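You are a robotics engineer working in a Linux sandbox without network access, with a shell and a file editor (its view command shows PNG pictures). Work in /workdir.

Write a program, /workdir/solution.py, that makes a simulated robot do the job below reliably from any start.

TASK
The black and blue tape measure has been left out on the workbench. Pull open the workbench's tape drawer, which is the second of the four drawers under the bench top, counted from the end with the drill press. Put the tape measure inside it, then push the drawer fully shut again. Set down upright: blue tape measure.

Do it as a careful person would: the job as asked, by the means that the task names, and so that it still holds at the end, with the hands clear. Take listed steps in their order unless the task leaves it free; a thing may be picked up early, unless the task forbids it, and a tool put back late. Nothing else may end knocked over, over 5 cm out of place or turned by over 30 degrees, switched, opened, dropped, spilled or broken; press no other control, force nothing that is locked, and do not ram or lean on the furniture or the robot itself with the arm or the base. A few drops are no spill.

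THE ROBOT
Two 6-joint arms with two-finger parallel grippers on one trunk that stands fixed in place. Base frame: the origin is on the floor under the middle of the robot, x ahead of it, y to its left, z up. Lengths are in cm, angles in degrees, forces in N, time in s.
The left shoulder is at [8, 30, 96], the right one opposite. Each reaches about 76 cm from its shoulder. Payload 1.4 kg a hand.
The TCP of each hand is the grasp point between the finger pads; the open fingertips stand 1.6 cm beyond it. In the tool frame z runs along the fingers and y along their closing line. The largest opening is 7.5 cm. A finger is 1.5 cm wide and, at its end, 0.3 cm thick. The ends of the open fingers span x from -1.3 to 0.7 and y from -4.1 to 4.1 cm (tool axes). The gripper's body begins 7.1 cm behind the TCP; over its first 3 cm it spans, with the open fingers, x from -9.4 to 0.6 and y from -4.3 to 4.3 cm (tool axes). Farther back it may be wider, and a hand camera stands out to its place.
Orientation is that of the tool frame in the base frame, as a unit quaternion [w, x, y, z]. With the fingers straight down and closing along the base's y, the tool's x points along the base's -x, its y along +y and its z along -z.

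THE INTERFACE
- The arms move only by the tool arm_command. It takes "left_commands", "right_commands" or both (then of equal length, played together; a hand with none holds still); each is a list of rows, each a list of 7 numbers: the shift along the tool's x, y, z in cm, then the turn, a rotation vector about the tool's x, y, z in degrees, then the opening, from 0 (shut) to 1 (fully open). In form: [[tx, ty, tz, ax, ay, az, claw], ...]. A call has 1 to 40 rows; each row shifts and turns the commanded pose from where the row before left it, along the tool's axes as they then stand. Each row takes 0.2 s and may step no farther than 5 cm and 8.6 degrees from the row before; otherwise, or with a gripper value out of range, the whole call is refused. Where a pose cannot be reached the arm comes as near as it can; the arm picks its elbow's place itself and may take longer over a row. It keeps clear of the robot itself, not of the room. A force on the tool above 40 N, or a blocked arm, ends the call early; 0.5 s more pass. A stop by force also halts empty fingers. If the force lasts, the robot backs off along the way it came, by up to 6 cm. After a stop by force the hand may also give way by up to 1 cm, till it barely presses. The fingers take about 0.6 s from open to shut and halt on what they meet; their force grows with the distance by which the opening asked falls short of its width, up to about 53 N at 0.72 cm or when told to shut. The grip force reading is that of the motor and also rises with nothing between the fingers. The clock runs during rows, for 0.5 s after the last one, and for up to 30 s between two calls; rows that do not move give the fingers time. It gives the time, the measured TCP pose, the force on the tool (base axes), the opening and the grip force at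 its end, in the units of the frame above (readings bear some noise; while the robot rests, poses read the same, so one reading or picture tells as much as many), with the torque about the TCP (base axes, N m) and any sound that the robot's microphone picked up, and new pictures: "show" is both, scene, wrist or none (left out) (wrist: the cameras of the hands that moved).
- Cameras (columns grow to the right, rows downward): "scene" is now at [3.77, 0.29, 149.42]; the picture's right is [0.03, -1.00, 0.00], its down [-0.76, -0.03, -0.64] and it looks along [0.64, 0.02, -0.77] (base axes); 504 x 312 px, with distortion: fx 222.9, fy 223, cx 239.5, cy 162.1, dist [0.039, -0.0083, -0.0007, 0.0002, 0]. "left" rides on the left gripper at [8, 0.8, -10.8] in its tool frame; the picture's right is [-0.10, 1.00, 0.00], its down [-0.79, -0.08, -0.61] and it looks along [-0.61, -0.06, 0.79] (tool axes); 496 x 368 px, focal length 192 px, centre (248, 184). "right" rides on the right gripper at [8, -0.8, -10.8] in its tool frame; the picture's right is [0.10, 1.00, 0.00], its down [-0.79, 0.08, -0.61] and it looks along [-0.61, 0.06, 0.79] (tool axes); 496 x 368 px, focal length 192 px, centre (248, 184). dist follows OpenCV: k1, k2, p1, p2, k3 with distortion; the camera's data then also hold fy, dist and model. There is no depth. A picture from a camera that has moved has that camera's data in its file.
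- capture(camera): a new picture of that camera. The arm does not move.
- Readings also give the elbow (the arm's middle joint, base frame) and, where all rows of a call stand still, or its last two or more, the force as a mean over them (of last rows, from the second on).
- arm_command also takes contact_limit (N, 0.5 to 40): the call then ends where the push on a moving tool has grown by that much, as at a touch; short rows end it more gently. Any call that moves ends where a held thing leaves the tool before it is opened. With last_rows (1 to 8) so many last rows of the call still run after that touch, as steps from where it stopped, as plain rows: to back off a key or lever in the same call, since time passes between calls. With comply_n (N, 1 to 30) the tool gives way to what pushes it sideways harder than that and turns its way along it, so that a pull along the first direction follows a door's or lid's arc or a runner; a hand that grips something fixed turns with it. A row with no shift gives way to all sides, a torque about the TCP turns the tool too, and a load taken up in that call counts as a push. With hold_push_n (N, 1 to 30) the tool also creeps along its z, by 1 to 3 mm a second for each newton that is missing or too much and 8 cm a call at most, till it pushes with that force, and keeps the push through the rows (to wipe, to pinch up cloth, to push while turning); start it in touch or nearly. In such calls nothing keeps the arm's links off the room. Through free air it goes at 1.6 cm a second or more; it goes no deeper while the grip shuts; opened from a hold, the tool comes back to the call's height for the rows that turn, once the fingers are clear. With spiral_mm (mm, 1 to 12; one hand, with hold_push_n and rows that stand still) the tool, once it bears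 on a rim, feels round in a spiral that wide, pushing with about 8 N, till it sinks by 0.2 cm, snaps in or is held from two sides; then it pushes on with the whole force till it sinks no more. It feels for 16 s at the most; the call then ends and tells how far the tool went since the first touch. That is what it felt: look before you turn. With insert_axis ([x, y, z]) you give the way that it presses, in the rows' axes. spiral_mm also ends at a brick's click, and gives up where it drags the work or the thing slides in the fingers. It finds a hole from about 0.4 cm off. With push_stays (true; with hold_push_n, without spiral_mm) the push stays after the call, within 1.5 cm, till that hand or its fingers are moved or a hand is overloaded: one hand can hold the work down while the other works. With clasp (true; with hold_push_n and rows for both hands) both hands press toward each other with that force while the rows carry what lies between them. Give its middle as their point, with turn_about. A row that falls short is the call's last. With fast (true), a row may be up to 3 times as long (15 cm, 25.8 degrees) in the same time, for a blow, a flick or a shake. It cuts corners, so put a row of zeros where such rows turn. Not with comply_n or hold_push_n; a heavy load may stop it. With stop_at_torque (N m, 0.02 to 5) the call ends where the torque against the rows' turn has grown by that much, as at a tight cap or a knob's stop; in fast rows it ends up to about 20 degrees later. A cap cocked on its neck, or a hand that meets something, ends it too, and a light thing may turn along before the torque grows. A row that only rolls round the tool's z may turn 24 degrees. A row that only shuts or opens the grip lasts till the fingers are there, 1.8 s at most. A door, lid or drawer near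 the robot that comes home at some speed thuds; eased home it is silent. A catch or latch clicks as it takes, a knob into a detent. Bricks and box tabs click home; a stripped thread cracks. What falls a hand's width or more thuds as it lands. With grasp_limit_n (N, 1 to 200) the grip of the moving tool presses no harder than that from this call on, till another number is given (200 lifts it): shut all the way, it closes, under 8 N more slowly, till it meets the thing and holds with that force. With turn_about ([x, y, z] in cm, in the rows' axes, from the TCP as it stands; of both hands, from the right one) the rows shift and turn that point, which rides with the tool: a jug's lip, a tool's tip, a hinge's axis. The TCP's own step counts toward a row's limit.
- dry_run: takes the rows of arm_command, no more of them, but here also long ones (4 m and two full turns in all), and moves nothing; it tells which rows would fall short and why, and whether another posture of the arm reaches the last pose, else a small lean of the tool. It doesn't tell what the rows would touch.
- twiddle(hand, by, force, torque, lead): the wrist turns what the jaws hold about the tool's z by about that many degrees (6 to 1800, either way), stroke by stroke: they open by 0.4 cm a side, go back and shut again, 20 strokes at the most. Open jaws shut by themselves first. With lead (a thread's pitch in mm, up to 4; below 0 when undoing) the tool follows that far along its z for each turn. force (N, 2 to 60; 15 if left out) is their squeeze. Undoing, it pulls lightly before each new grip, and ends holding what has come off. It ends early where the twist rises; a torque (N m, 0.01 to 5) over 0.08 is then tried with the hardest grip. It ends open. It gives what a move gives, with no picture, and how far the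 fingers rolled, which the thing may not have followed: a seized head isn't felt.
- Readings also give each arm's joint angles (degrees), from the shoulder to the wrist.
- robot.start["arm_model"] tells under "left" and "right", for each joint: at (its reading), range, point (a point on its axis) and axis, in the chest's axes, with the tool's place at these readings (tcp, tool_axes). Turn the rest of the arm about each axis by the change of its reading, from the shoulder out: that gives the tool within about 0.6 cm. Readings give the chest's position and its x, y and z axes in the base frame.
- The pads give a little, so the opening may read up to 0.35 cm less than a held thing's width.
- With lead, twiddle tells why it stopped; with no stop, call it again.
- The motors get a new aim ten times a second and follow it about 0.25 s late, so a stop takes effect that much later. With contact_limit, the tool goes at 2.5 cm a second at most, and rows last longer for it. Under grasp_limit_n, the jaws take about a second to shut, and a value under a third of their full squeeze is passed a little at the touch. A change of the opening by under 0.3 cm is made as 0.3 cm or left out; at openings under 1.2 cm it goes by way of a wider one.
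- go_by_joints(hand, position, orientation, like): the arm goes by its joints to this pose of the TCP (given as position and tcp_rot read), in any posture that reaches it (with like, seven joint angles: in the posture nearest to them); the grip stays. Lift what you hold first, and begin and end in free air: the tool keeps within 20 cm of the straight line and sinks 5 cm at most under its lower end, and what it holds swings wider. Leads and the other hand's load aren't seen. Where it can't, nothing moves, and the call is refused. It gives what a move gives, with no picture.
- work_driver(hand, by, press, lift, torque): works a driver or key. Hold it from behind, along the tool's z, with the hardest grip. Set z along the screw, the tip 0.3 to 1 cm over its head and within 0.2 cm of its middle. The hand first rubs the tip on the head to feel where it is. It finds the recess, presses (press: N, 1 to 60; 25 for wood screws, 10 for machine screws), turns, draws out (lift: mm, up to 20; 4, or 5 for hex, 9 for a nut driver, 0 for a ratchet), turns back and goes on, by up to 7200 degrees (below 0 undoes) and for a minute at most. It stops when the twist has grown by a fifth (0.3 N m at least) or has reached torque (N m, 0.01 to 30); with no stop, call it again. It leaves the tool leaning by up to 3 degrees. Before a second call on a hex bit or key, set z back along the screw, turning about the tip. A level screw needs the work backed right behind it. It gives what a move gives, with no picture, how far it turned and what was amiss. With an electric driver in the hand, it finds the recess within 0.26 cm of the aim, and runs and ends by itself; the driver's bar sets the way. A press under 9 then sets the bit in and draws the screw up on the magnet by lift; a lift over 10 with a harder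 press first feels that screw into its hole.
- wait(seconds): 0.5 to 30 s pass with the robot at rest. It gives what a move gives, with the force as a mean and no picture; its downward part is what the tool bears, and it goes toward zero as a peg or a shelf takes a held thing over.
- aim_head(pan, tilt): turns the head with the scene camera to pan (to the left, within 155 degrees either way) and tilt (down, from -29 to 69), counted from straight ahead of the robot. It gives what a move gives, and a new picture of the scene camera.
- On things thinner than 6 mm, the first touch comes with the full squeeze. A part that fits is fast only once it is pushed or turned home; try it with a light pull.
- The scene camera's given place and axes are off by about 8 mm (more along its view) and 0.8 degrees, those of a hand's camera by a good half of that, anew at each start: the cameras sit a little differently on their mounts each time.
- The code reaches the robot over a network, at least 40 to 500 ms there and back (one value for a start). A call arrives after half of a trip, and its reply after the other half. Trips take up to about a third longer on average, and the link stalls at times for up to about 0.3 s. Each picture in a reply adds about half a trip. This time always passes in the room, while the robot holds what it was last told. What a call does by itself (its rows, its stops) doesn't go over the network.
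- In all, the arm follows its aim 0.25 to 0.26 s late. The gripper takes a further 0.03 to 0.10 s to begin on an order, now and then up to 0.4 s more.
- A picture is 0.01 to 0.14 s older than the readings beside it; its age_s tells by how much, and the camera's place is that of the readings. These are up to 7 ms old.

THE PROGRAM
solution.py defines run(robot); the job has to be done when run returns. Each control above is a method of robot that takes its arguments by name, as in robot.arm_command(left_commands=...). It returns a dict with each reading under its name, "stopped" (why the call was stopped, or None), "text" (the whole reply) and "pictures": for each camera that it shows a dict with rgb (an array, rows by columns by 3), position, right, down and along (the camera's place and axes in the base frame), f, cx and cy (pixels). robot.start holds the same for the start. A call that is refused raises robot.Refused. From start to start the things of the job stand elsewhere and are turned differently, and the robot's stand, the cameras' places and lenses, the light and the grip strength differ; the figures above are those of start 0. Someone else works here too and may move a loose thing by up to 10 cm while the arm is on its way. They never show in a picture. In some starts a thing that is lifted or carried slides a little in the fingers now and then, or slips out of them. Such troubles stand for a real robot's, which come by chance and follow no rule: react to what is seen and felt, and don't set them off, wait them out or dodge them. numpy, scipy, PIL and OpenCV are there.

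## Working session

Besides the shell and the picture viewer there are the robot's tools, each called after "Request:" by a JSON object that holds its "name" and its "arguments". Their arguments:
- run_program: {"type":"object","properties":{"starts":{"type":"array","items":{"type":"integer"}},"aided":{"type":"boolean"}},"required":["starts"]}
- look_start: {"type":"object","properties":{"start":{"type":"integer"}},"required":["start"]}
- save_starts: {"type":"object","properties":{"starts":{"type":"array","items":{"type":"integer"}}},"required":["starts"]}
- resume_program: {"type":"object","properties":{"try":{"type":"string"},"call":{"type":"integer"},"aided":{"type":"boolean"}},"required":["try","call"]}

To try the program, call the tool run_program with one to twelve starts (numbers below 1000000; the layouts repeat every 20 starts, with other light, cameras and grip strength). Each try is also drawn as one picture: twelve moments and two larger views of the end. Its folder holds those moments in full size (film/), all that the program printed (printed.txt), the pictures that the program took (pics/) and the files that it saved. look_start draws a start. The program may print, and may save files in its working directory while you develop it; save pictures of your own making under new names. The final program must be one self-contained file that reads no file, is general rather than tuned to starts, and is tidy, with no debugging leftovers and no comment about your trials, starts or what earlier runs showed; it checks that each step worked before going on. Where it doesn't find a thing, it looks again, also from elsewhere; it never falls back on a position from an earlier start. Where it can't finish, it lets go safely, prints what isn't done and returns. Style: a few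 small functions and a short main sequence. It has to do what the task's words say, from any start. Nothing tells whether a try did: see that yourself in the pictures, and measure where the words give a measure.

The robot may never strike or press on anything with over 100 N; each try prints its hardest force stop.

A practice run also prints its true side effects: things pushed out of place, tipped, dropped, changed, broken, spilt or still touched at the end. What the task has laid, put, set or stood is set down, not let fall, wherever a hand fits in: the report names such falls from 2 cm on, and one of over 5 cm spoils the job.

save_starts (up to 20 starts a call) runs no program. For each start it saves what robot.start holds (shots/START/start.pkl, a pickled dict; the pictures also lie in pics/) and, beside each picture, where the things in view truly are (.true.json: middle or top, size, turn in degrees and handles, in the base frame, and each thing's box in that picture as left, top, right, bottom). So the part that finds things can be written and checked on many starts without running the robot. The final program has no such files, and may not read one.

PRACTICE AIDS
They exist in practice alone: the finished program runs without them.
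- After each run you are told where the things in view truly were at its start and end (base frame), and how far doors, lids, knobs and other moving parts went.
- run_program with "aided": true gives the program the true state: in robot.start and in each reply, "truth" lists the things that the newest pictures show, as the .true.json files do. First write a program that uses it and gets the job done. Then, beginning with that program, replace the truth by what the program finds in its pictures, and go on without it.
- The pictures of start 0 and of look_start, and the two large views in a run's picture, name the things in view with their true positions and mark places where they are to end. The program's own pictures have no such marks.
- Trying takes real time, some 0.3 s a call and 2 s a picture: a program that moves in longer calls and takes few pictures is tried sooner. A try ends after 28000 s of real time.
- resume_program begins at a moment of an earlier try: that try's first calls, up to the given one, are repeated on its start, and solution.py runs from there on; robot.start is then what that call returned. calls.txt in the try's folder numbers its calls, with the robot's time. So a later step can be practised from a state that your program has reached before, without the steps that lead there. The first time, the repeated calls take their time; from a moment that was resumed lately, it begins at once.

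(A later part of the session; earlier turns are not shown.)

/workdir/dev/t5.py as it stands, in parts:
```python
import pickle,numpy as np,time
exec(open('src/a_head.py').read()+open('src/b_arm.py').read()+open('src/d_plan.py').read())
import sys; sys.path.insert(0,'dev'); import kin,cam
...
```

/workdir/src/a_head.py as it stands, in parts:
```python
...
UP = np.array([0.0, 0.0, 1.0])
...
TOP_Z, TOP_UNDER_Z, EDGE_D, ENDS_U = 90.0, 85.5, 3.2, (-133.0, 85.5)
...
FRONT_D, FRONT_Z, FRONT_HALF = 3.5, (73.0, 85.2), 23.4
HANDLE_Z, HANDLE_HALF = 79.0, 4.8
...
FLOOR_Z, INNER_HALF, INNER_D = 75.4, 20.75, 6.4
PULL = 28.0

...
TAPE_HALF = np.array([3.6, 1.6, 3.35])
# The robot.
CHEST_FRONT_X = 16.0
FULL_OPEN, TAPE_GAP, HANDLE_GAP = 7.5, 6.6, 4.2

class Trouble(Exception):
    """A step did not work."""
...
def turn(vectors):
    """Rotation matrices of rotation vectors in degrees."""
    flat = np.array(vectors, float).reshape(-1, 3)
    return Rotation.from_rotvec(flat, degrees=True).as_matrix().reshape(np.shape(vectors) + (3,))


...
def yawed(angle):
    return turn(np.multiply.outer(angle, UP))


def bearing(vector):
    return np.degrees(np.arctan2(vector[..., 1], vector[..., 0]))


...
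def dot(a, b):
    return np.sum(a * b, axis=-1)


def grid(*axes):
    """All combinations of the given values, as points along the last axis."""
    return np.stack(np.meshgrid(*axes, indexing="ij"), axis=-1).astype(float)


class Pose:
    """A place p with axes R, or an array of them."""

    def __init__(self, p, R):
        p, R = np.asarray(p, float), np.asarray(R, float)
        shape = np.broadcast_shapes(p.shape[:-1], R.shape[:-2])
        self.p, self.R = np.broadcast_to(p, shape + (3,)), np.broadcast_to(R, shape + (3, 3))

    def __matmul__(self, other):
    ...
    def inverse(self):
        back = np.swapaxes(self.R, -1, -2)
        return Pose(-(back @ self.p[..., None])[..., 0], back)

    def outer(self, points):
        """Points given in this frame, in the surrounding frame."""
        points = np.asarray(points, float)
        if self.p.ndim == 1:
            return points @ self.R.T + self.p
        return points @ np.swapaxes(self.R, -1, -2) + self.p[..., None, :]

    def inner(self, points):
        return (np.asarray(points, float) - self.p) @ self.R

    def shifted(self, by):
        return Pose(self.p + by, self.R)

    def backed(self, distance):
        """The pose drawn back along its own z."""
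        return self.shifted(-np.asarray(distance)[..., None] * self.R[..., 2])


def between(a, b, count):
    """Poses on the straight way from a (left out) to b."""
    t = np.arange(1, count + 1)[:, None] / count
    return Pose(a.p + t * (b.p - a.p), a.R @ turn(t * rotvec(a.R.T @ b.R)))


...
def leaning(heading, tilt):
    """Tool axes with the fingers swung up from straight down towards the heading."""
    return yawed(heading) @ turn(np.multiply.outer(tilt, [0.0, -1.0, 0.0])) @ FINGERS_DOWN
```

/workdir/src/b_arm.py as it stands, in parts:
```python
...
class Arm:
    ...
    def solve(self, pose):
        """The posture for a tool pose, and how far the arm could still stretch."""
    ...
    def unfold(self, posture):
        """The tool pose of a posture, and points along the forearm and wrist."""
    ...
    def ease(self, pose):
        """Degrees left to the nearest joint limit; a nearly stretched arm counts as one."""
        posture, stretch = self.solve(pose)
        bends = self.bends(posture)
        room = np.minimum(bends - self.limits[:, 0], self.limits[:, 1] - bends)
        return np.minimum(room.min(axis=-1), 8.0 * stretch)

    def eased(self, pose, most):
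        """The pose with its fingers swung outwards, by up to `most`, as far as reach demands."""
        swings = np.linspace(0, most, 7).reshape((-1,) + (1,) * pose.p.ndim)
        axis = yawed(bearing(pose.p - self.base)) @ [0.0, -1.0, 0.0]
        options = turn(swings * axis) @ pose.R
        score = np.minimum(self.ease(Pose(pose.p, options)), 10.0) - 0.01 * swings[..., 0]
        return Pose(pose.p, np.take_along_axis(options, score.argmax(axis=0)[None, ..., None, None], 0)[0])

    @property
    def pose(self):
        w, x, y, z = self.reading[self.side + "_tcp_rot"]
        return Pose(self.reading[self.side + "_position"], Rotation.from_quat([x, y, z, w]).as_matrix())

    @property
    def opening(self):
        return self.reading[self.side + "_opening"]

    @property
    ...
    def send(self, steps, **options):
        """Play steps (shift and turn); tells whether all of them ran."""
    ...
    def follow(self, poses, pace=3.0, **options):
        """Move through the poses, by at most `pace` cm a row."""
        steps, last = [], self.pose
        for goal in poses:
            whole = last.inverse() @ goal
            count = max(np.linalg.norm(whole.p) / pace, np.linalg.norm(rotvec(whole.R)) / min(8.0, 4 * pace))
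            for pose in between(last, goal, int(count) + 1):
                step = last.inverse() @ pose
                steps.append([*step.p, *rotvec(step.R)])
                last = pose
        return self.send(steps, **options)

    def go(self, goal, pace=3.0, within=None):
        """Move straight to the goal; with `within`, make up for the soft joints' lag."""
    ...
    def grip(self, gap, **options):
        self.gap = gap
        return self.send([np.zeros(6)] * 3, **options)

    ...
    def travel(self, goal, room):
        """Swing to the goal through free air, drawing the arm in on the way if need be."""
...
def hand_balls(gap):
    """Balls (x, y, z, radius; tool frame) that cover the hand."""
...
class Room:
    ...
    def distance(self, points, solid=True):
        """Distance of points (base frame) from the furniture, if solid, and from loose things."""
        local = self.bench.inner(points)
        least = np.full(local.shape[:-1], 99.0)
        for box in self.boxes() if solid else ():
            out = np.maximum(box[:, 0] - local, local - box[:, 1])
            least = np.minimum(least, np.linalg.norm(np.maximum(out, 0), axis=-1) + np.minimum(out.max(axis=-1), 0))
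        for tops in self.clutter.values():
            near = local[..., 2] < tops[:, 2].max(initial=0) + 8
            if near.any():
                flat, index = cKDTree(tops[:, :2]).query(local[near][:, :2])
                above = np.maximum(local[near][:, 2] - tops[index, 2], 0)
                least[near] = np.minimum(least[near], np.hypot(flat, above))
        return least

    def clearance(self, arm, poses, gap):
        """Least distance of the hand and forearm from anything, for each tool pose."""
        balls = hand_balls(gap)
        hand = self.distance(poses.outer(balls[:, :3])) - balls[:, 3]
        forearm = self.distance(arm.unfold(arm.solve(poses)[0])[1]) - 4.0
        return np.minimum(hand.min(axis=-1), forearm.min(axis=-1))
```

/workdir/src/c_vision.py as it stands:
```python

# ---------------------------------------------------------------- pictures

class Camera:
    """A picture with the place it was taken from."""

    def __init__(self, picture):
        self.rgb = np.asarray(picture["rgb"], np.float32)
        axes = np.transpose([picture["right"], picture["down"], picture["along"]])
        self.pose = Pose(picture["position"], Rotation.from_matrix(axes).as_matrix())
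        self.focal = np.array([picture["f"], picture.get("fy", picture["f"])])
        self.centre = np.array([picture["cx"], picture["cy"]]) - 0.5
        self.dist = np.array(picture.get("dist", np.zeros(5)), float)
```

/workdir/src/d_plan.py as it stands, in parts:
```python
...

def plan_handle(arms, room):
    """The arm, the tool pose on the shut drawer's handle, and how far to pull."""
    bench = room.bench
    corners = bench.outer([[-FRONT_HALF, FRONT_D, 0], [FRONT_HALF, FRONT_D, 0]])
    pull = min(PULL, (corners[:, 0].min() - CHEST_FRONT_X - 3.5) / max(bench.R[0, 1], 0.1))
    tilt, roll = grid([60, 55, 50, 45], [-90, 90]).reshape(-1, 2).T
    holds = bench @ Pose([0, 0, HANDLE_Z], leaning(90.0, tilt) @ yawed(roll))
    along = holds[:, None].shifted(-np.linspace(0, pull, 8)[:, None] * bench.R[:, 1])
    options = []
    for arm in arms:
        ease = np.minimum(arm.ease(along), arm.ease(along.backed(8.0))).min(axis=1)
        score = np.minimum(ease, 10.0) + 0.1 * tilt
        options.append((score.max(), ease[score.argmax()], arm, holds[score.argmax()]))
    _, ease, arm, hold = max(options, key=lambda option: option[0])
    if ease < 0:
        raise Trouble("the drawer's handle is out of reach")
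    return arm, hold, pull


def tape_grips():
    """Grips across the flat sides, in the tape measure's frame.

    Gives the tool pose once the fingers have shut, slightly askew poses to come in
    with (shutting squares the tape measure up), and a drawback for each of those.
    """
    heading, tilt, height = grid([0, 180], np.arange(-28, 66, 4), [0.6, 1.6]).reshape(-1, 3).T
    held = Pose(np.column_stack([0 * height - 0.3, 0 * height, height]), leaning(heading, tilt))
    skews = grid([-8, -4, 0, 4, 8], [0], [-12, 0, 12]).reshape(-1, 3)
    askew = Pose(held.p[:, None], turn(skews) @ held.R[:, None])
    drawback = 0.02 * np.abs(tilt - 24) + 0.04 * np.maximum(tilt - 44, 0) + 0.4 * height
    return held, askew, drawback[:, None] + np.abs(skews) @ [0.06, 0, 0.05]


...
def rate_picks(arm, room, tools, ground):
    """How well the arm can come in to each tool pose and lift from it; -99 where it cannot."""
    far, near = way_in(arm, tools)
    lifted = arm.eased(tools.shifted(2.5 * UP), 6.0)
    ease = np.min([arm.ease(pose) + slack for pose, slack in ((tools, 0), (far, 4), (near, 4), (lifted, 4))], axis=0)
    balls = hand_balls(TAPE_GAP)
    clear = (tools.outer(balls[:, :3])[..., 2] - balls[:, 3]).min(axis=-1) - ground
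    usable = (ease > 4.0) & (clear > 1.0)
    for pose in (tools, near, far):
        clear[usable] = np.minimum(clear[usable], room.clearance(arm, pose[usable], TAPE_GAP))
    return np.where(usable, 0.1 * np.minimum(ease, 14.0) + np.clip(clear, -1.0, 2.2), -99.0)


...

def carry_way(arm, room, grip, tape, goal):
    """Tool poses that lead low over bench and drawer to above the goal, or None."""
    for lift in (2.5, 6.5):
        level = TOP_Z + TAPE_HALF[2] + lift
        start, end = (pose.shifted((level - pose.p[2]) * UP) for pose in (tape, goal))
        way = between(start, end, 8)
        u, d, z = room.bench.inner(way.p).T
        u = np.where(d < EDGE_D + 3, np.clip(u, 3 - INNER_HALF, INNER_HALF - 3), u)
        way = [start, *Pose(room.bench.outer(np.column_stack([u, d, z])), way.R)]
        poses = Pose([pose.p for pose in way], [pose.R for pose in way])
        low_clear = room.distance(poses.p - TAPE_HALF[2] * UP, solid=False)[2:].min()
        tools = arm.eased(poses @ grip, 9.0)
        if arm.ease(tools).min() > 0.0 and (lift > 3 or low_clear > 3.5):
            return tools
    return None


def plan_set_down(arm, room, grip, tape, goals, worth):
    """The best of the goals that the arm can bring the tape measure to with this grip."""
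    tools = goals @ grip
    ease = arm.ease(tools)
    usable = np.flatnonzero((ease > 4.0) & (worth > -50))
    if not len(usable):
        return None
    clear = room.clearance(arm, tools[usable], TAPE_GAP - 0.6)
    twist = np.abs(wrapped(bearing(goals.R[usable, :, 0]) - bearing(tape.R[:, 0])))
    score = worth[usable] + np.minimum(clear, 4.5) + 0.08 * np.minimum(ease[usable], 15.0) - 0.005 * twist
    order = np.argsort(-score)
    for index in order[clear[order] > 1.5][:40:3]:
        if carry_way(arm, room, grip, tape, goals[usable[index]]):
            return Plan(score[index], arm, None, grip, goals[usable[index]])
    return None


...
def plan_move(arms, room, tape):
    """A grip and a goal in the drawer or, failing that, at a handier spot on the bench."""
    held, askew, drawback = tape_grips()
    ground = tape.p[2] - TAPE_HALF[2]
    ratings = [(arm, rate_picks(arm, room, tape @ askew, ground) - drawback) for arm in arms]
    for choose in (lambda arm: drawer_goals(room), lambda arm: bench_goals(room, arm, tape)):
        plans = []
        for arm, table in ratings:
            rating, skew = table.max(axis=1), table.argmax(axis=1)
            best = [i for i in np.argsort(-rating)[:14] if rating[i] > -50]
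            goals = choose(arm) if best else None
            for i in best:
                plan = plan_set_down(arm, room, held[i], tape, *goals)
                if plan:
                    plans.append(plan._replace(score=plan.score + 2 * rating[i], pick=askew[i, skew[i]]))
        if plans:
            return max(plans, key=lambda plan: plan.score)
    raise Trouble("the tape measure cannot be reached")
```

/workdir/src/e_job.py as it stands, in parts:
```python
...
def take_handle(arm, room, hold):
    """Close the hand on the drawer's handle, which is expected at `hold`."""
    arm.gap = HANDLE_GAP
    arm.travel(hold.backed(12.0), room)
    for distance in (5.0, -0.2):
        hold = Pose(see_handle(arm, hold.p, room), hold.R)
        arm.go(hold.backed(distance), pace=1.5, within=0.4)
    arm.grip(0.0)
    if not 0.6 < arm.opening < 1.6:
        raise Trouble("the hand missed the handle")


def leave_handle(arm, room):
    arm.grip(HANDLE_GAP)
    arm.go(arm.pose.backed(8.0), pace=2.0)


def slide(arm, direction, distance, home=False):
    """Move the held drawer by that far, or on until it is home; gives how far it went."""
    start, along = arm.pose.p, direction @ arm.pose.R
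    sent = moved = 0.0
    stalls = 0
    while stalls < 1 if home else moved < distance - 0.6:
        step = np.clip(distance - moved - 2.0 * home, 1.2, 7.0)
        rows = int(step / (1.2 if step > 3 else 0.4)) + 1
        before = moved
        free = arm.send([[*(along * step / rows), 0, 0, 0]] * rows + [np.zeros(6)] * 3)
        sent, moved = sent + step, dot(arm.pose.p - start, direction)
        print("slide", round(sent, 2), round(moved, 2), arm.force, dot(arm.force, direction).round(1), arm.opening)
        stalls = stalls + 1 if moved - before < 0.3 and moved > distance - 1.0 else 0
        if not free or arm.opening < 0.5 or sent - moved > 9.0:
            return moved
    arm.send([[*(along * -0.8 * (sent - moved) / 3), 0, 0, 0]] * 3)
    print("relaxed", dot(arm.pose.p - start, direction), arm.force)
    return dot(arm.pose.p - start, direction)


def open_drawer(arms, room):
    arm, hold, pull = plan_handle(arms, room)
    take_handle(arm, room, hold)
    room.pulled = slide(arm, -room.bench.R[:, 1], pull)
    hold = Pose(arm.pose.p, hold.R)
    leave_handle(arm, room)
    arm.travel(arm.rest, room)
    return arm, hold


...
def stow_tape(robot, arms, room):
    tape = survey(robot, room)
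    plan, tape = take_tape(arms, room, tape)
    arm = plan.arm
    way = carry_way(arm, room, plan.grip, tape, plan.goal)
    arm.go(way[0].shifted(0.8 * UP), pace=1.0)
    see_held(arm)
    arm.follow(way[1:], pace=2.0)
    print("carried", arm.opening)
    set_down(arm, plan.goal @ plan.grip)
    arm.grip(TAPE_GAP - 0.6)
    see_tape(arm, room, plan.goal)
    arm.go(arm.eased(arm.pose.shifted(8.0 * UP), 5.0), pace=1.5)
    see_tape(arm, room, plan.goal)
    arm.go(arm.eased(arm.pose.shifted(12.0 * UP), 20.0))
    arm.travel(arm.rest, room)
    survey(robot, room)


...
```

View /workdir/viz/a.png

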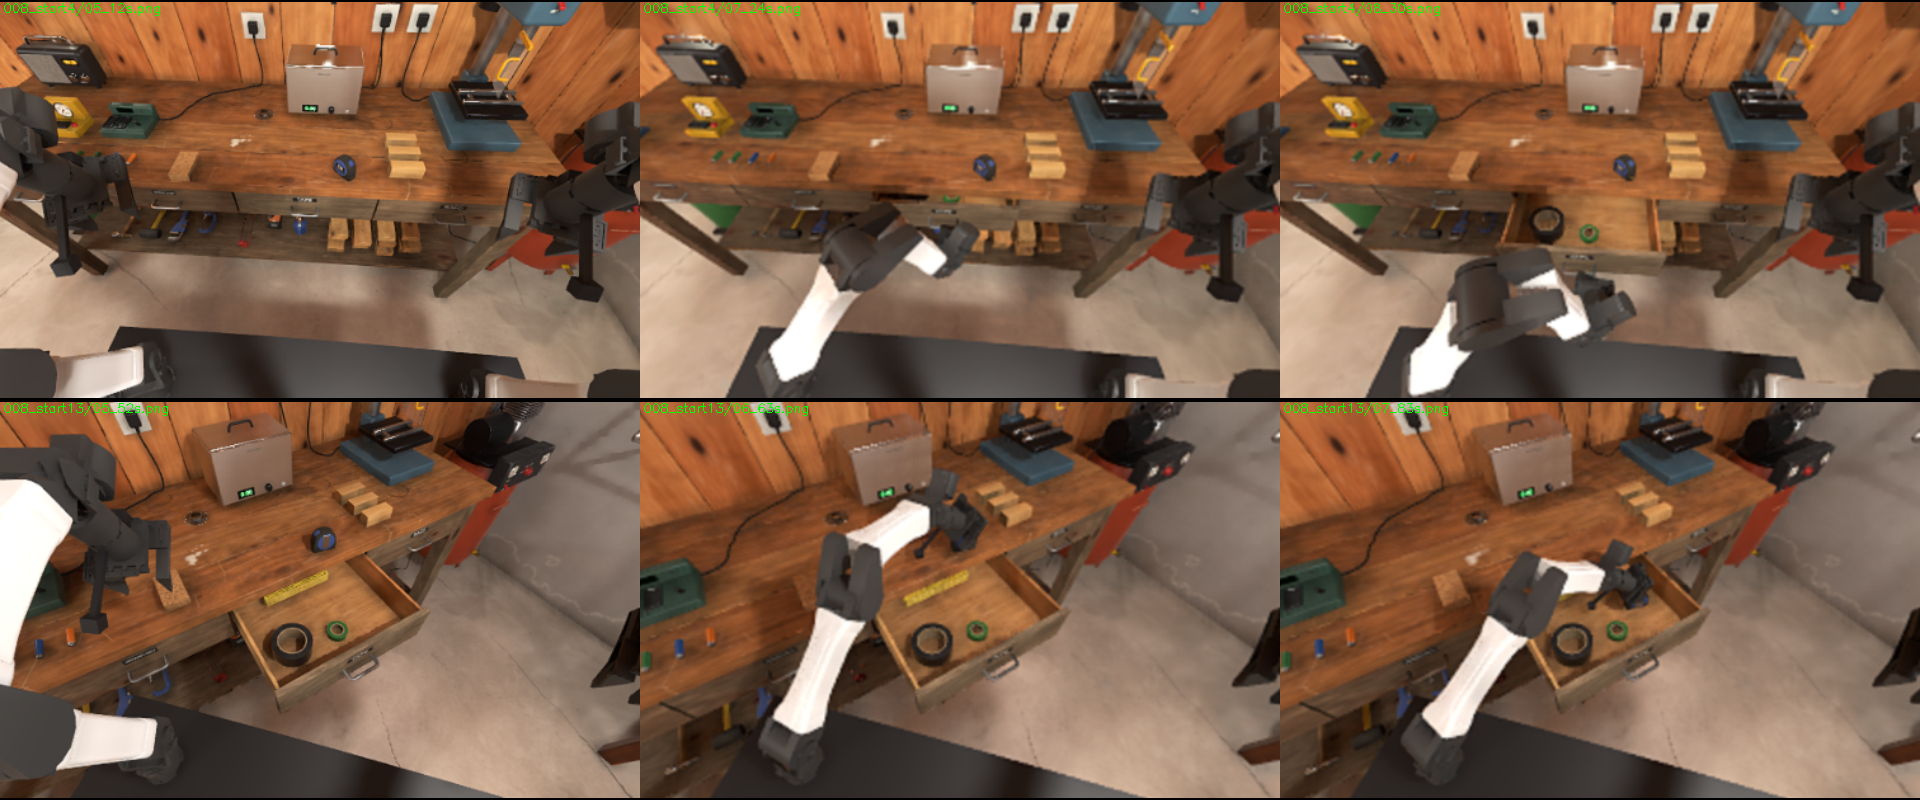

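```bash
cd /workdir; python3 - <<'E'
s=open('src/a_head.py').read()
s=s.replace("CHEST_FRONT_X = 16.0\n","CHEST = np.array([[-7.0, 16.0], [-41.5, 41.5], [84.0, 89.0]])\n")
s=s.replace('''class Pose:''','''def box_distance(points, box):
    """Distance of points from a box given as low and high bounds; negative inside."""
    out = np.maximum(box[:, 0] - points, points - box[:, 1])
    return np.linalg.norm(np.maximum(out, 0), axis=-1) + np.minimum(out.max(axis=-1), 0)


class Pose:''')
open('src/a_head.py','w').write(s)
s=open('src/b_arm.py').read()
s=s.replace('''            out = np.maximum(box[:, 0] - local, local - box[:, 1])
            least = np.minimum(least, np.linalg.norm(np.maximum(out, 0), axis=-1) + np.minimum(out.max(axis=-1), 0))
''','''            least = np.minimum(least, box_distance(local, box))
''')
a=s.index("    def clearance(self, arm")
s=s[:a]+'''    def clearance(self, arm, poses, gap):
        """Least distance of the hand and forearm from anything, for each tool pose."""
        centres, radii = arm.balls(poses, gap)
        return (np.minimum(self.distance(centres), box_distance(centres, CHEST)) - radii).min(axis=-1)

'''
a=s.index("    def eased("); b=s.index("    @property\n    def pose")
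s=s[:a]+'''    def eased(self, pose, swing, draw=0.0):
        """The pose, as far as reach demands, with the fingers swung outwards and drawn in."""
        share = np.linspace(0, 1, 7).reshape((-1,) + (1,) * pose.p.ndim)
        radial = yawed(bearing(pose.p - self.base))
        options = Pose(pose.p - share * draw * radial[..., 0], turn(-share * swing * radial[..., 1]) @ pose.R)
        best = np.argmax(np.minimum(self.ease(options), 16.0) - share[..., 0], axis=0)
        return options[(best, *np.indices(best.shape))]

    def balls(self, poses, gap):
        """Centres and radii of balls that cover hand and forearm at these tool poses."""
        hand, forearm = hand_balls(gap), self.unfold(self.solve(poses)[0])[1]
        centres = np.concatenate([poses.outer(hand[:, :3]), forearm], axis=-2)
        return centres, np.concatenate([hand[:, 3], np.full(forearm.shape[-2], 4.0)])

'''+s[b:]
open('src/b_arm.py','w').write(s)

s=open('src/d_plan.py').read()
a=s.index("def plan_handle"); b=s.index("def tape_grips")
s=s[:a]+'''def plan_handle(arms, room):
    """The arm, the tool pose on the shut drawer's handle, and how far to pull."""
    bench = room.bench
    corners = bench.outer([[-FRONT_HALF, FRONT_D, 0], [FRONT_HALF, FRONT_D, 0]])
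    farthest = min(PULL, (corners[:, 0].min() - CHEST[0, 1] - 3.5) / max(bench.R[0, 1], 0.1))
    pulls = np.linspace(0, farthest, 29)
    tilt, roll = grid(np.arange(25, 61, 5), [-90, 90]).reshape(-1, 2).T
    holds = bench @ Pose([0, 0, HANDLE_Z], leaning(90.0, tilt) @ yawed(roll))
    along = holds[:, None].shifted(-pulls[:, None] * bench.R[:, 1])
    options = []
    for arm in arms:
        free = np.ones(along.p.shape[:2], bool)
        for poses in (along, along.shifted(-3.0 * bench.R[:, 1]), along.backed(BACK_OFF)):
            centres, radii = arm.balls(poses, HANDLE_GAP)
            free &= (arm.ease(poses) > 3.0) & ((box_distance(centres, CHEST) - radii).min(axis=-1) > 1.5)
        count = np.cumprod(free, axis=1).sum(axis=1)
        score = count + 0.1 * tilt + 0.2 * np.minimum(arm.ease(along).min(axis=1), 15.0)
        options += [(score[i], arm, holds[i], pulls[count[i] - 1]) for i in np.flatnonzero(count > 15)]
    if not options:
        raise Trouble("the drawer's handle is out of reach")
    return max(options, key=lambda option: option[0])[1:]


'''+s[b:]
s=s.replace("lifted = arm.eased(tools.shifted(2.5 * UP), 6.0)","lifted = arm.eased(tools.shifted(2.5 * UP), 6.0, 2.0)")
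s=s.replace("0.1 * np.minimum(ease, 14.0) + np.clip","0.1 * np.minimum(ease, 18.0) + np.clip")
a=s.index("def carry_way"); b=s.index("def plan_set_down")
s=s[:a]+'''def carry_way(arm, room, grip, tape, goal):
    """Tool poses that lead low over bench and drawer to above the goal, or None."""
    for lift in (2.5, 6.5):
        level = TOP_Z + TAPE_HALF[2] + lift
        start, end = (pose.shifted((level - pose.p[2]) * UP) for pose in (tape, goal))
        way = between(start, end, np.linspace(0, 1, 9))
        u, d, z = room.bench.inner(way.p).T
        u = np.where(d < EDGE_D + 3, np.clip(u, 3 - INNER_HALF, INNER_HALF - 3), u)
        way = Pose(room.bench.outer(np.column_stack([u, d, z])), way.R)
        tools = arm.eased(way @ grip, 10.0, 2.5)
        low_clear = room.distance(way.p[2:] - TAPE_HALF[2] * UP, solid=False).min()
        if arm.ease(tools).min() > 4.0 and (lift > 3 or low_clear > 3.5):
            return tools
    return None


'''+s[b:]
s=s.replace("plan = plan_set_down(arm, room, held[i], tape, *goals)","squared = tape @ askew[i, skew[i]] @ held[i].inverse()\n                plan = plan_set_down(arm, room, held[i], squared, *goals)")
open('src/d_plan.py','w').write(s)

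s=open('src/a_head.py').read()
s=s.replace('''def between(a, b, count):
    """Poses on the straight way from a (left out) to b."""
    t = np.arange(1, count + 1)[:, None] / count
''','''def between(a, b, shares):
    """Poses at these shares of the straight way from a to b."""
    t = shares[:, None]
''').replace("PULL = 28.0","PULL, BACK_OFF = 28.0, 7.0")
open('src/a_head.py','w').write(s)
s=open('src/b_arm.py').read()
s=s.replace("between(last, goal, int(count) + 1)","between(last, goal, np.linspace(0, 1, int(count) + 2)[1:])")
open('src/b_arm.py','w').write(s)

s=open('src/e_job.py').read()
a=s.index("def slide"); b=s.index("def open_drawer")
s=s[:a]+'''def slide(arm, direction, distance, home=False):
    """Move the held drawer by that far, or on until it is home; gives how far it went."""
    start, along = arm.pose.p, direction @ arm.pose.R
    sent = moved = drag = 0.0
    while home or moved < distance - 0.8:
        near = home and distance - moved < 2.0
        step = 0.6 if near else min(distance - moved - 1.2 * home, 7.0)
        rows = int(step / (1.2 if step > 3 else 0.4)) + 1
        free = arm.send([[*(along * step / rows), 0, 0, 0]] * rows + [np.zeros(6)] * 3)
        sent, gain = sent + step, dot(arm.pose.p - start, direction) - moved
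        moved, push = moved + gain, -dot(arm.force, direction)
        print("slide", round(sent, 2), round(moved, 2), arm.force, push.round(1), arm.opening)
        if not free:
            return moved
        drag = drag if near else push
        if arm.opening < 0.5 or sent - moved > 9.0 or (near and gain < 0.2 and push > drag + 4.0):
            break
    arm.send([[*(along * -0.2 * (sent - moved)), 0, 0, 0]] * 3)
    print("relaxed", dot(arm.pose.p - start, direction), arm.force)
    return dot(arm.pose.p - start, direction)


'''+s[b:]
s=s.replace("arm.pose.backed(8.0)","arm.pose.backed(BACK_OFF)")
s=s.replace("    way = carry_way(arm, room, plan.grip, tape, plan.goal)","    way = carry_way(arm, room, plan.grip, arm.pose @ plan.grip.inverse(), plan.goal)")
s=s.replace("    arm.go(way[0].shifted(0.8 * UP), pace=1.0)\n","    arm.go(way[0].shifted(0.8 * UP), pace=1.0, within=1.0)\n")
s=s.replace("arm.travel(hold.backed(12.0), room)","arm.travel(hold.backed(12.0 if room.pulled < 5 else BACK_OFF), room)")
open('src/e_job.py','w').write(s)
E
python3 dev/t5.py | cut -c1-150; cat src/a_head.py src/b_arm.py src/c_vision.py src/d_plan.py src/e_job.py dev/aided.py > solution.py
```

```text
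0 left 60 +1 28.0 [18. 12.] right tilt 12 head 0 h 0.6 ease 17 -> [12. -9. 79.] hd -45 clear 3.1 skew [0. 0. 0.] 0.3s
1 left 60 +1 28.0 [14.  8.] right tilt 24 head 26 h 0.6 ease 30 -> [12. -7. 79.] hd -45 clear 2.4 skew [0. 0. 0.] 0.3s
2 left 60 +1 28.0 [20.  7.] right tilt 12 head 23 h 0.6 ease 20 -> [12. -9. 79.] hd -30 clear 2.8 skew [0. 0. 0.] 0.3s
3 left 45 +1 26.9 [11. 11.] right tilt 16 head -4 h 0.6 ease 22 -> [12. -8. 79.] hd -45 clear 2.2 skew [0. 0. 0.] 0.3s
4 left 25 -1 26.0 [12.  9.] right tilt 52 head 42 h 0.6 ease 25 -> [10. -5. 79.] hd 30 clear 2.1 skew [0. 0. 0.] 0.2s
5 left 60 +1 28.0 [19.  9.] right tilt 20 head 26 h 0.6 ease 28 -> [12. -7. 79.] hd -45 clear 2.5 skew [0. 0. 0.] 0.3s
6 left 60 +1 28.0 [17.  5.] right tilt 24 head -54 h 0.6 ease 17 -> [12. -7. 79.] hd -60 clear 2.2 skew [0. 0. 0.] 0.4s
7 left 60 +1 28.0 [12. 10.] right tilt 20 head -12 h 0.6 ease 24 -> [12. -7. 79.] hd -45 clear 2.5 skew [0. 0. 0.] 0.3s
8 left 60 +1 28.0 [18. 10.] right tilt 24 head -44 h 0.6 ease 29 -> [12. -7. 79.] hd -45 clear 2.4 skew [0. 0. 0.] 0.3s
9 left 60 +1 28.0 [ 9. 10.] right tilt 36 head -52 h 0.6 ease 19 -> [10. -7. 79.] hd -15 clear 2.1 skew [0. 0. 0.] 0.3s
10 left 60 +1 28.0 [15. 10.] right tilt 24 head -71 h 0.6 ease 16 -> [12. -7. 79.] hd -60 clear 2.2 skew [4. 0. 0.] 0.3s
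11 left 60 +1 28.0 [19. 10.] right tilt 20 head -59 h 0.6 ease 18 -> [12. -7. 79.] hd -45 clear 2.5 skew [4. 0. 0.] 0.3s
12 left 60 +1 28.0 [22. 12.] right tilt 24 head -38 h 1.6 ease 27 -> [12. -7. 79.] hd -45 clear 2.6 skew [0. 0. 0.] 0.3s
13 right 60 -1 28.0 [9. 8.] left tilt 56 head -56 h 1.6 ease 18 -> [12. -7. 79.] hd -60 clear 3.0 skew [-8.  0. 12.] 0.1s
14 left 60 +1 28.0 [4. 5.] right tilt 28 head 0 h 0.6 ease 20 -> [10. -7. 79.] hd -15 clear 2.2 skew [0. 0. 0.] 0.3s
15 left 60 +1 28.0 [11. 10.] right tilt 36 head -45 h 0.6 ease 18 -> [10. -7. 79.] hd -15 clear 2.1 skew [4. 0. 0.] 0.3s
16 left 60 +1 28.0 [ 6. 11.] right tilt 36 head 50 h 0.6 ease 21 -> [10. -7. 79.] hd -15 clear 2.1 skew [0. 0. 0.] 0.3s
17 left 45 +1 26.9 [9. 5.] right tilt 24 head 51 h 0.6 ease 32 -> [ 12. -12.  79.] hd 120 clear 1.9 skew [0. 0. 0.] 0.3s
18 left 60 +1 28.0 [15.  9.] right tilt 20 head -48 h 0.6 ease 24 -> [12. -7. 79.] hd -45 clear 2.5 skew [0. 0. 0.] 0.3s
19 left 60 +1 28.0 [19.  6.] right tilt 24 head -55 h 0.6 ease 19 -> [12. -7. 79.] hd -60 clear 2.2 skew [0. 0. 0.] 0.4s
```

```bash
cd /workdir && ls && cat src/a_head.py src/b_arm.py src/c_vision.py
```

```text
dev
pics
runs
shots
solution.py
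src
start0
viz
"""Open the workbench's tape drawer, stand the tape measure in it and shut it again.

Lengths are in cm, angles in degrees.  The bench frame has u along the bench front
towards the drill press, d into the bench and z up; its origin is on the floor under
the middle of the shut tape drawer's handle.
"""
from collections import namedtuple

import cv2
import numpy as np
from scipy.ndimage import gaussian_filter, map_coordinates
from scipy.optimize import least_squares, minimize
from scipy.spatial import cKDTree
from scipy.spatial.transform import Rotation

UP = np.array([0.0, 0.0, 1.0])

# The workbench and its drawers.
TOP_Z, TOP_UNDER_Z, EDGE_D, ENDS_U = 90.0, 85.5, 3.2, (-133.0, 85.5)
PITCH = 47.5
DRAWERS_U = PITCH * np.array([1.0, 0.0, -1.0, -2.0])    # from the drill press end
FRONT_D, FRONT_Z, FRONT_HALF = 3.5, (73.0, 85.2), 23.4
HANDLE_Z, HANDLE_HALF = 79.0, 4.8
LABEL_Z, LABEL_SIZE = 82.8, (8.0, 2.0)
FLOOR_Z, INNER_HALF, INNER_D = 75.4, 20.75, 6.4
PULL, BACK_OFF = 28.0, 7.0

# The tape measure: x towards its mouth, y across it, z up, from the middle of its box.
TAPE_HALF = np.array([3.6, 1.6, 3.35])

# The robot.
CHEST = np.array([[-7.0, 16.0], [-41.5, 41.5], [84.0, 89.0]])
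FULL_OPEN, TAPE_GAP, HANDLE_GAP = 7.5, 6.6, 4.2


class Trouble(Exception):
    """A step did not work."""


# ---------------------------------------------------------------- geometry

def turn(vectors):
    """Rotation matrices of rotation vectors in degrees."""
    flat = np.array(vectors, float).reshape(-1, 3)
    return Rotation.from_rotvec(flat, degrees=True).as_matrix().reshape(np.shape(vectors) + (3,))


def rotvec(matrix):
    return Rotation.from_matrix(np.array(matrix)).as_rotvec(degrees=True)


def yawed(angle):
    return turn(np.multiply.outer(angle, UP))


def bearing(vector):
    return np.degrees(np.arctan2(vector[..., 1], vector[..., 0]))


def wrapped(angle):
    return (angle + 180.0) % 360.0 - 180.0


def dot(a, b):
    return np.sum(a * b, axis=-1)


def grid(*axes):
    """All combinations of the given values, as points along the last axis."""
    return np.stack(np.meshgrid(*axes, indexing="ij"), axis=-1).astype(float)


def box_distance(points, box):
    """Distance of points from a box given as low and high bounds; negative inside."""
    out = np.maximum(box[:, 0] - points, points - box[:, 1])
    return np.linalg.norm(np.maximum(out, 0), axis=-1) + np.minimum(out.max(axis=-1), 0)


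class Pose:
    """A place p with axes R, or an array of them."""

    def __init__(self, p, R):
        p, R = np.asarray(p, float), np.asarray(R, float)
        shape = np.broadcast_shapes(p.shape[:-1], R.shape[:-2])
        self.p, self.R = np.broadcast_to(p, shape + (3,)), np.broadcast_to(R, shape + (3, 3))

    def __matmul__(self, other):
        return Pose(self.p + (self.R @ other.p[..., None])[..., 0], self.R @ other.R)

    def __getitem__(self, index):
        return Pose(self.p[index], self.R[index])

    def inverse(self):
        back = np.swapaxes(self.R, -1, -2)
        return Pose(-(back @ self.p[..., None])[..., 0], back)

    def outer(self, points):
        """Points given in this frame, in the surrounding frame."""
        points = np.asarray(points, float)
        if self.p.ndim == 1:
            return points @ self.R.T + self.p
        return points @ np.swapaxes(self.R, -1, -2) + self.p[..., None, :]

    def inner(self, points):
        return (np.asarray(points, float) - self.p) @ self.R

    def shifted(self, by):
        return Pose(self.p + by, self.R)

    def backed(self, distance):
        """The pose drawn back along its own z."""
        return self.shifted(-np.asarray(distance)[..., None] * self.R[..., 2])


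def between(a, b, shares):
    """Poses at these shares of the straight way from a to b."""
    t = shares[:, None]
    return Pose(a.p + t * (b.p - a.p), a.R @ turn(t * rotvec(a.R.T @ b.R)))


FINGERS_DOWN = np.diag([-1.0, 1.0, -1.0])


def leaning(heading, tilt):
    """Tool axes with the fingers swung up from straight down towards the heading."""
    return yawed(heading) @ turn(np.multiply.outer(tilt, [0.0, -1.0, 0.0])) @ FINGERS_DOWN


# ---------------------------------------------------------------- arms

class Arm:
    """One arm: its kinematics, its newest readings and its moves.

    A posture is (swing, elevations of upper arm, forearm and wrist link, wrist yaw, roll).
    """

    def __init__(self, robot, side):
        self.robot, self.side, self.reading = robot, side, robot.start
        self.gap = robot.start[side + "_opening"]
        model = robot.start["arm_model"][side]
        chest = np.array(robot.start["chest position"])
        base, shoulder, _, elbow, wrist, yaw_point, roll_point = np.array(model["point"]) + chest
        tool = Pose(model["tcp"] + chest, Rotation.from_matrix(np.transpose(model["tool_axes"])).as_matrix())
        hub = roll_point + tool.R[:, 2] * dot(yaw_point - roll_point, tool.R[:, 2])
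        self.base = np.array([base[0], base[1], shoulder[2]])
        self.links = np.linalg.norm([shoulder - self.base, elbow - shoulder, wrist - elbow, hub - wrist], axis=1)
        self.hub = tool.inner(hub)
        joints = [0, 1, 3, 4, 5, 6]
        room = np.array(model["range"])[joints] - np.array(model["at"])[joints, None]
        self.limits = room + self.bends(self.solve(tool)[0])[:, None]
        self.limits[[0, 4, 5]] = np.outer([100.0, *np.ptp(room[4:], axis=1) / 2], [-1, 1])
        outward = np.sign(base[1])
        self.rest = Pose([30.0, 38.0 * outward, 108.0], leaning(20.0 * outward, 22.0))

    @staticmethod
    def bends(posture):
        swing, upper, fore, wrist, yaw, roll = np.moveaxis(posture, -1, 0)
        return np.stack([swing, -upper, upper - fore, fore - wrist, yaw, roll], axis=-1)

    def solve(self, pose):
        """The posture for a tool pose, and how far the arm could still stretch."""
        offset, upper, fore, wrist = self.links
        hub = pose.p + pose.R @ self.hub - self.base
        swing = bearing(hub)
        local = np.swapaxes(yawed(swing), -1, -2) @ pose.R
        ahead, aside, above = np.moveaxis(local[..., 2], -1, 0)
        dip, yaw = np.arctan2(above, ahead), np.arcsin(np.clip(aside, -1, 1))
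        dip = np.where(dip > np.pi / 2, dip - 2 * np.pi, dip)
        hinge = np.stack([-np.sin(dip), 0 * dip, np.cos(dip)], axis=-1)
        roll = np.arctan2(dot(hinge, local[..., 1]), -dot(hinge, local[..., 0]))
        x = np.hypot(hub[..., 0], hub[..., 1]) - offset - wrist * np.cos(dip)
        z = hub[..., 2] - wrist * np.sin(dip)
        span = np.hypot(x, z)
        rise = np.arccos(np.clip((upper**2 + span**2 - fore**2) / (2 * upper * span), -1, 1))
        drop = np.arccos(np.clip((fore**2 + span**2 - upper**2) / (2 * fore * span), -1, 1))
        chord = np.arctan2(z, x)
        angles = np.degrees([chord + rise, chord - drop, dip, yaw, roll])
        return np.stack([swing, *angles], axis=-1), upper + fore - span

    def unfold(self, posture):
        """The tool pose of a posture, and points along the forearm and wrist."""
        swing, upper, fore, wrist, yaw, roll = np.moveaxis(posture, -1, 0)

        def along(elevation):
            a, e = np.radians(swing), np.radians(elevation)
            return np.stack([np.cos(a) * np.cos(e), np.sin(a) * np.cos(e), np.sin(e)], axis=-1)

        elbow = self.base + self.links[0] * along(0 * swing) + self.links[1] * along(upper)
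        knuckle = elbow + self.links[2] * along(fore)
        hub = knuckle + self.links[3] * along(wrist)
        R = leaning(swing, wrist + 90) @ turn(np.multiply.outer(yaw, [-1.0, 0, 0])) @ yawed(roll)
        points = [elbow, (2 * elbow + knuckle) / 3, (elbow + 2 * knuckle) / 3, knuckle, hub + 6 * along(wrist + 90)]
        return Pose(hub - R @ self.hub, R), np.stack(points, axis=-2)

    def ease(self, pose):
        """Degrees left to the nearest joint limit; a nearly stretched arm counts as one."""
        posture, stretch = self.solve(pose)
        bends = self.bends(posture)
        room = np.minimum(bends - self.limits[:, 0], self.limits[:, 1] - bends)
        return np.minimum(room.min(axis=-1), 8.0 * stretch)

    def eased(self, pose, swing, draw=0.0):
        """The pose, as far as reach demands, with the fingers swung outwards and drawn in."""
        share = np.linspace(0, 1, 7).reshape((-1,) + (1,) * pose.p.ndim)
        radial = yawed(bearing(pose.p - self.base))
        options = Pose(pose.p - share * draw * radial[..., 0], turn(-share * swing * radial[..., 1]) @ pose.R)
        best = np.argmax(np.minimum(self.ease(options), 16.0) - share[..., 0], axis=0)
        return options[(best, *np.indices(best.shape))]

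    def balls(self, poses, gap):
        """Centres and radii of balls that cover hand and forearm at these tool poses."""
        hand, forearm = hand_balls(gap), self.unfold(self.solve(poses)[0])[1]
        centres = np.concatenate([poses.outer(hand[:, :3]), forearm], axis=-2)
        return centres, np.concatenate([hand[:, 3], np.full(forearm.shape[-2], 4.0)])

    @property
    def pose(self):
        w, x, y, z = self.reading[self.side + "_tcp_rot"]
        return Pose(self.reading[self.side + "_position"], Rotation.from_quat([x, y, z, w]).as_matrix())

    @property
    def opening(self):
        return self.reading[self.side + "_opening"]

    @property
    def force(self):
        return np.array(self.reading.get(self.side + "_mean force", self.reading[self.side + "_contact_force"]))

    def send(self, steps, **options):
        """Play steps (shift and turn); tells whether all of them ran."""
        rows = [[*map(float, step), min(1.0, self.gap / FULL_OPEN)] for step in steps]
        for first in range(0, len(rows), 40):
            options[self.side + "_commands"] = rows[first:first + 40]
            self.reading = self.robot.arm_command(**options)
            if self.reading["stopped"]:
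                print(f"{self.side} arm stopped: {self.reading['stopped']}")
                return False
        return True

    def follow(self, poses, pace=3.0, **options):
        """Move through the poses, by at most `pace` cm a row."""
        steps, last = [], self.pose
        for goal in poses:
            whole = last.inverse() @ goal
            count = max(np.linalg.norm(whole.p) / pace, np.linalg.norm(rotvec(whole.R)) / min(8.0, 4 * pace))
            for pose in between(last, goal, np.linspace(0, 1, int(count) + 2)[1:]):
                step = last.inverse() @ pose
                steps.append([*step.p, *rotvec(step.R)])
                last = pose
        return self.send(steps, **options)

    def go(self, goal, pace=3.0, within=None):
        """Move straight to the goal; with `within`, make up for the soft joints' lag."""
        arrived = self.follow([goal], pace)
        for _ in range(3 if within else 0):
            if not arrived or np.linalg.norm(goal.p - self.pose.p) < within:
                break
            arrived = self.follow([goal], 1.0)
        return arrived

    def nudge(self, shift, pace=1.0):
        """Shift the arm's aim and let it come to rest."""
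        count = int(np.linalg.norm(shift) / pace) + 1
        return self.send([[*(shift @ self.pose.R / count), 0, 0, 0]] * count + [np.zeros(6)] * 3)

    def grip(self, gap, **options):
        self.gap = gap
        return self.send([np.zeros(6)] * 3, **options)

    def look(self):
        return Camera(self.robot.capture(camera=self.side)["pictures"][self.side])

    def travel(self, goal, room):
        """Swing to the goal through free air, drawing the arm in on the way if need be."""
        t = np.linspace(0, 1, 25)[:, None]
        start, end = self.solve(self.pose)[0], self.solve(goal)[0]
        direct = start + t * (end - start)
        inward = (self.solve(self.rest)[0] - direct) * [0, 1, 1, 1, 0, 0] * np.sin(np.pi * t)
        ways = self.unfold(direct + np.linspace(0, 1, 6)[:, None, None] * inward)[0]
        clear = np.minimum(room.clearance(self, ways, max(self.gap, self.opening)), 4.0)
        best = np.argmax(clear.mean(axis=1) + clear.min(axis=1) - 0.02 * np.arange(6))
        if clear[best].min() < min(0.5, clear[best, 0], clear[best, -1]) - 0.2:
            raise Trouble(f"the {self.side} arm has no free way")
        stride = int(np.clip(60 / np.abs(end - start).max().clip(1), 1, 6))
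        self.follow([*ways[best][stride:-1:stride], goal])
        if np.linalg.norm(self.pose.p - goal.p) > 4.0:
            raise Trouble(f"the {self.side} arm did not get to its goal")


def hand_balls(gap):
    """Balls (x, y, z, radius; tool frame) that cover the hand."""
    balls = [(7.5, 0, -10.8, 1.8), (3.5, 0, -10.8, 1.0)] + [(-4.4, 0, z, 3.0) for z in (-10, -14, -17)]
    for side in (-1, 1):
        balls += [(0, side * (gap / 2 + 0.2), 1.1, 0.5), (-0.6, side * (gap / 2 + 0.5), -1.2, 1.3)]
        balls += [(x, side * (gap / 2 + 1.2), -5.2, 1.4) for x in (-0.5, -3, -5.5, -8.3)]
        balls += [(x, side * 3.0, -7.5, 1.6) for x in (-0.8, -4.4, -8)]
    return np.array(balls, float)


class Room:
    """What the arms must keep clear of: the bench, the drawer and loose things."""

    def __init__(self, bench):
        self.bench, self.pulled, self.clutter = bench, 0.0, {}

    def boxes(self):
        front, (low, rim) = FRONT_D - self.pulled, FRONT_Z
        boxes = [(*ENDS_U, EDGE_D, 80, low, TOP_Z),
                 (*ENDS_U, 38, 80, TOP_Z, 150),                       # appliances along the wall
                 (PITCH, ENDS_U[1], 18, 80, TOP_Z, 170),              # drill press
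                 (-FRONT_HALF, FRONT_HALF, front, INNER_D - self.pulled, low, rim),
                 (-FRONT_HALF + 1, -INNER_HALF, front, INNER_D, low, rim),
                 (INNER_HALF, FRONT_HALF - 1, front, INNER_D, low, rim)]
        return np.array(boxes).reshape(-1, 3, 2)

    def distance(self, points, solid=True):
        """Distance of points (base frame) from the furniture, if solid, and from loose things."""
        local = self.bench.inner(points)
        least = np.full(local.shape[:-1], 99.0)
        for box in self.boxes() if solid else ():
            least = np.minimum(least, box_distance(local, box))
        for tops in self.clutter.values():
            near = local[..., 2] < tops[:, 2].max(initial=0) + 8
            if near.any():
                flat, index = cKDTree(tops[:, :2]).query(local[near][:, :2])
                above = np.maximum(local[near][:, 2] - tops[index, 2], 0)
                least[near] = np.minimum(least[near], np.hypot(flat, above))
        return least

    def clearance(self, arm, poses, gap):
        """Least distance of the hand and forearm from anything, for each tool pose."""
        centres, radii = arm.balls(poses, gap)
        return (np.minimum(self.distance(centres), box_distance(centres, CHEST)) - radii).min(axis=-1)


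# ---------------------------------------------------------------- pictures

class Camera:
    """A picture with the place it was taken from."""

    def __init__(self, picture):
        self.rgb = np.asarray(picture["rgb"], np.float32)
        axes = np.transpose([picture["right"], picture["down"], picture["along"]])
        self.pose = Pose(picture["position"], Rotation.from_matrix(axes).as_matrix())
        self.focal = np.array([picture["f"], picture.get("fy", picture["f"])])
        self.centre = np.array([picture["cx"], picture["cy"]]) - 0.5
        self.dist = np.array(picture.get("dist", np.zeros(5)), float)
```

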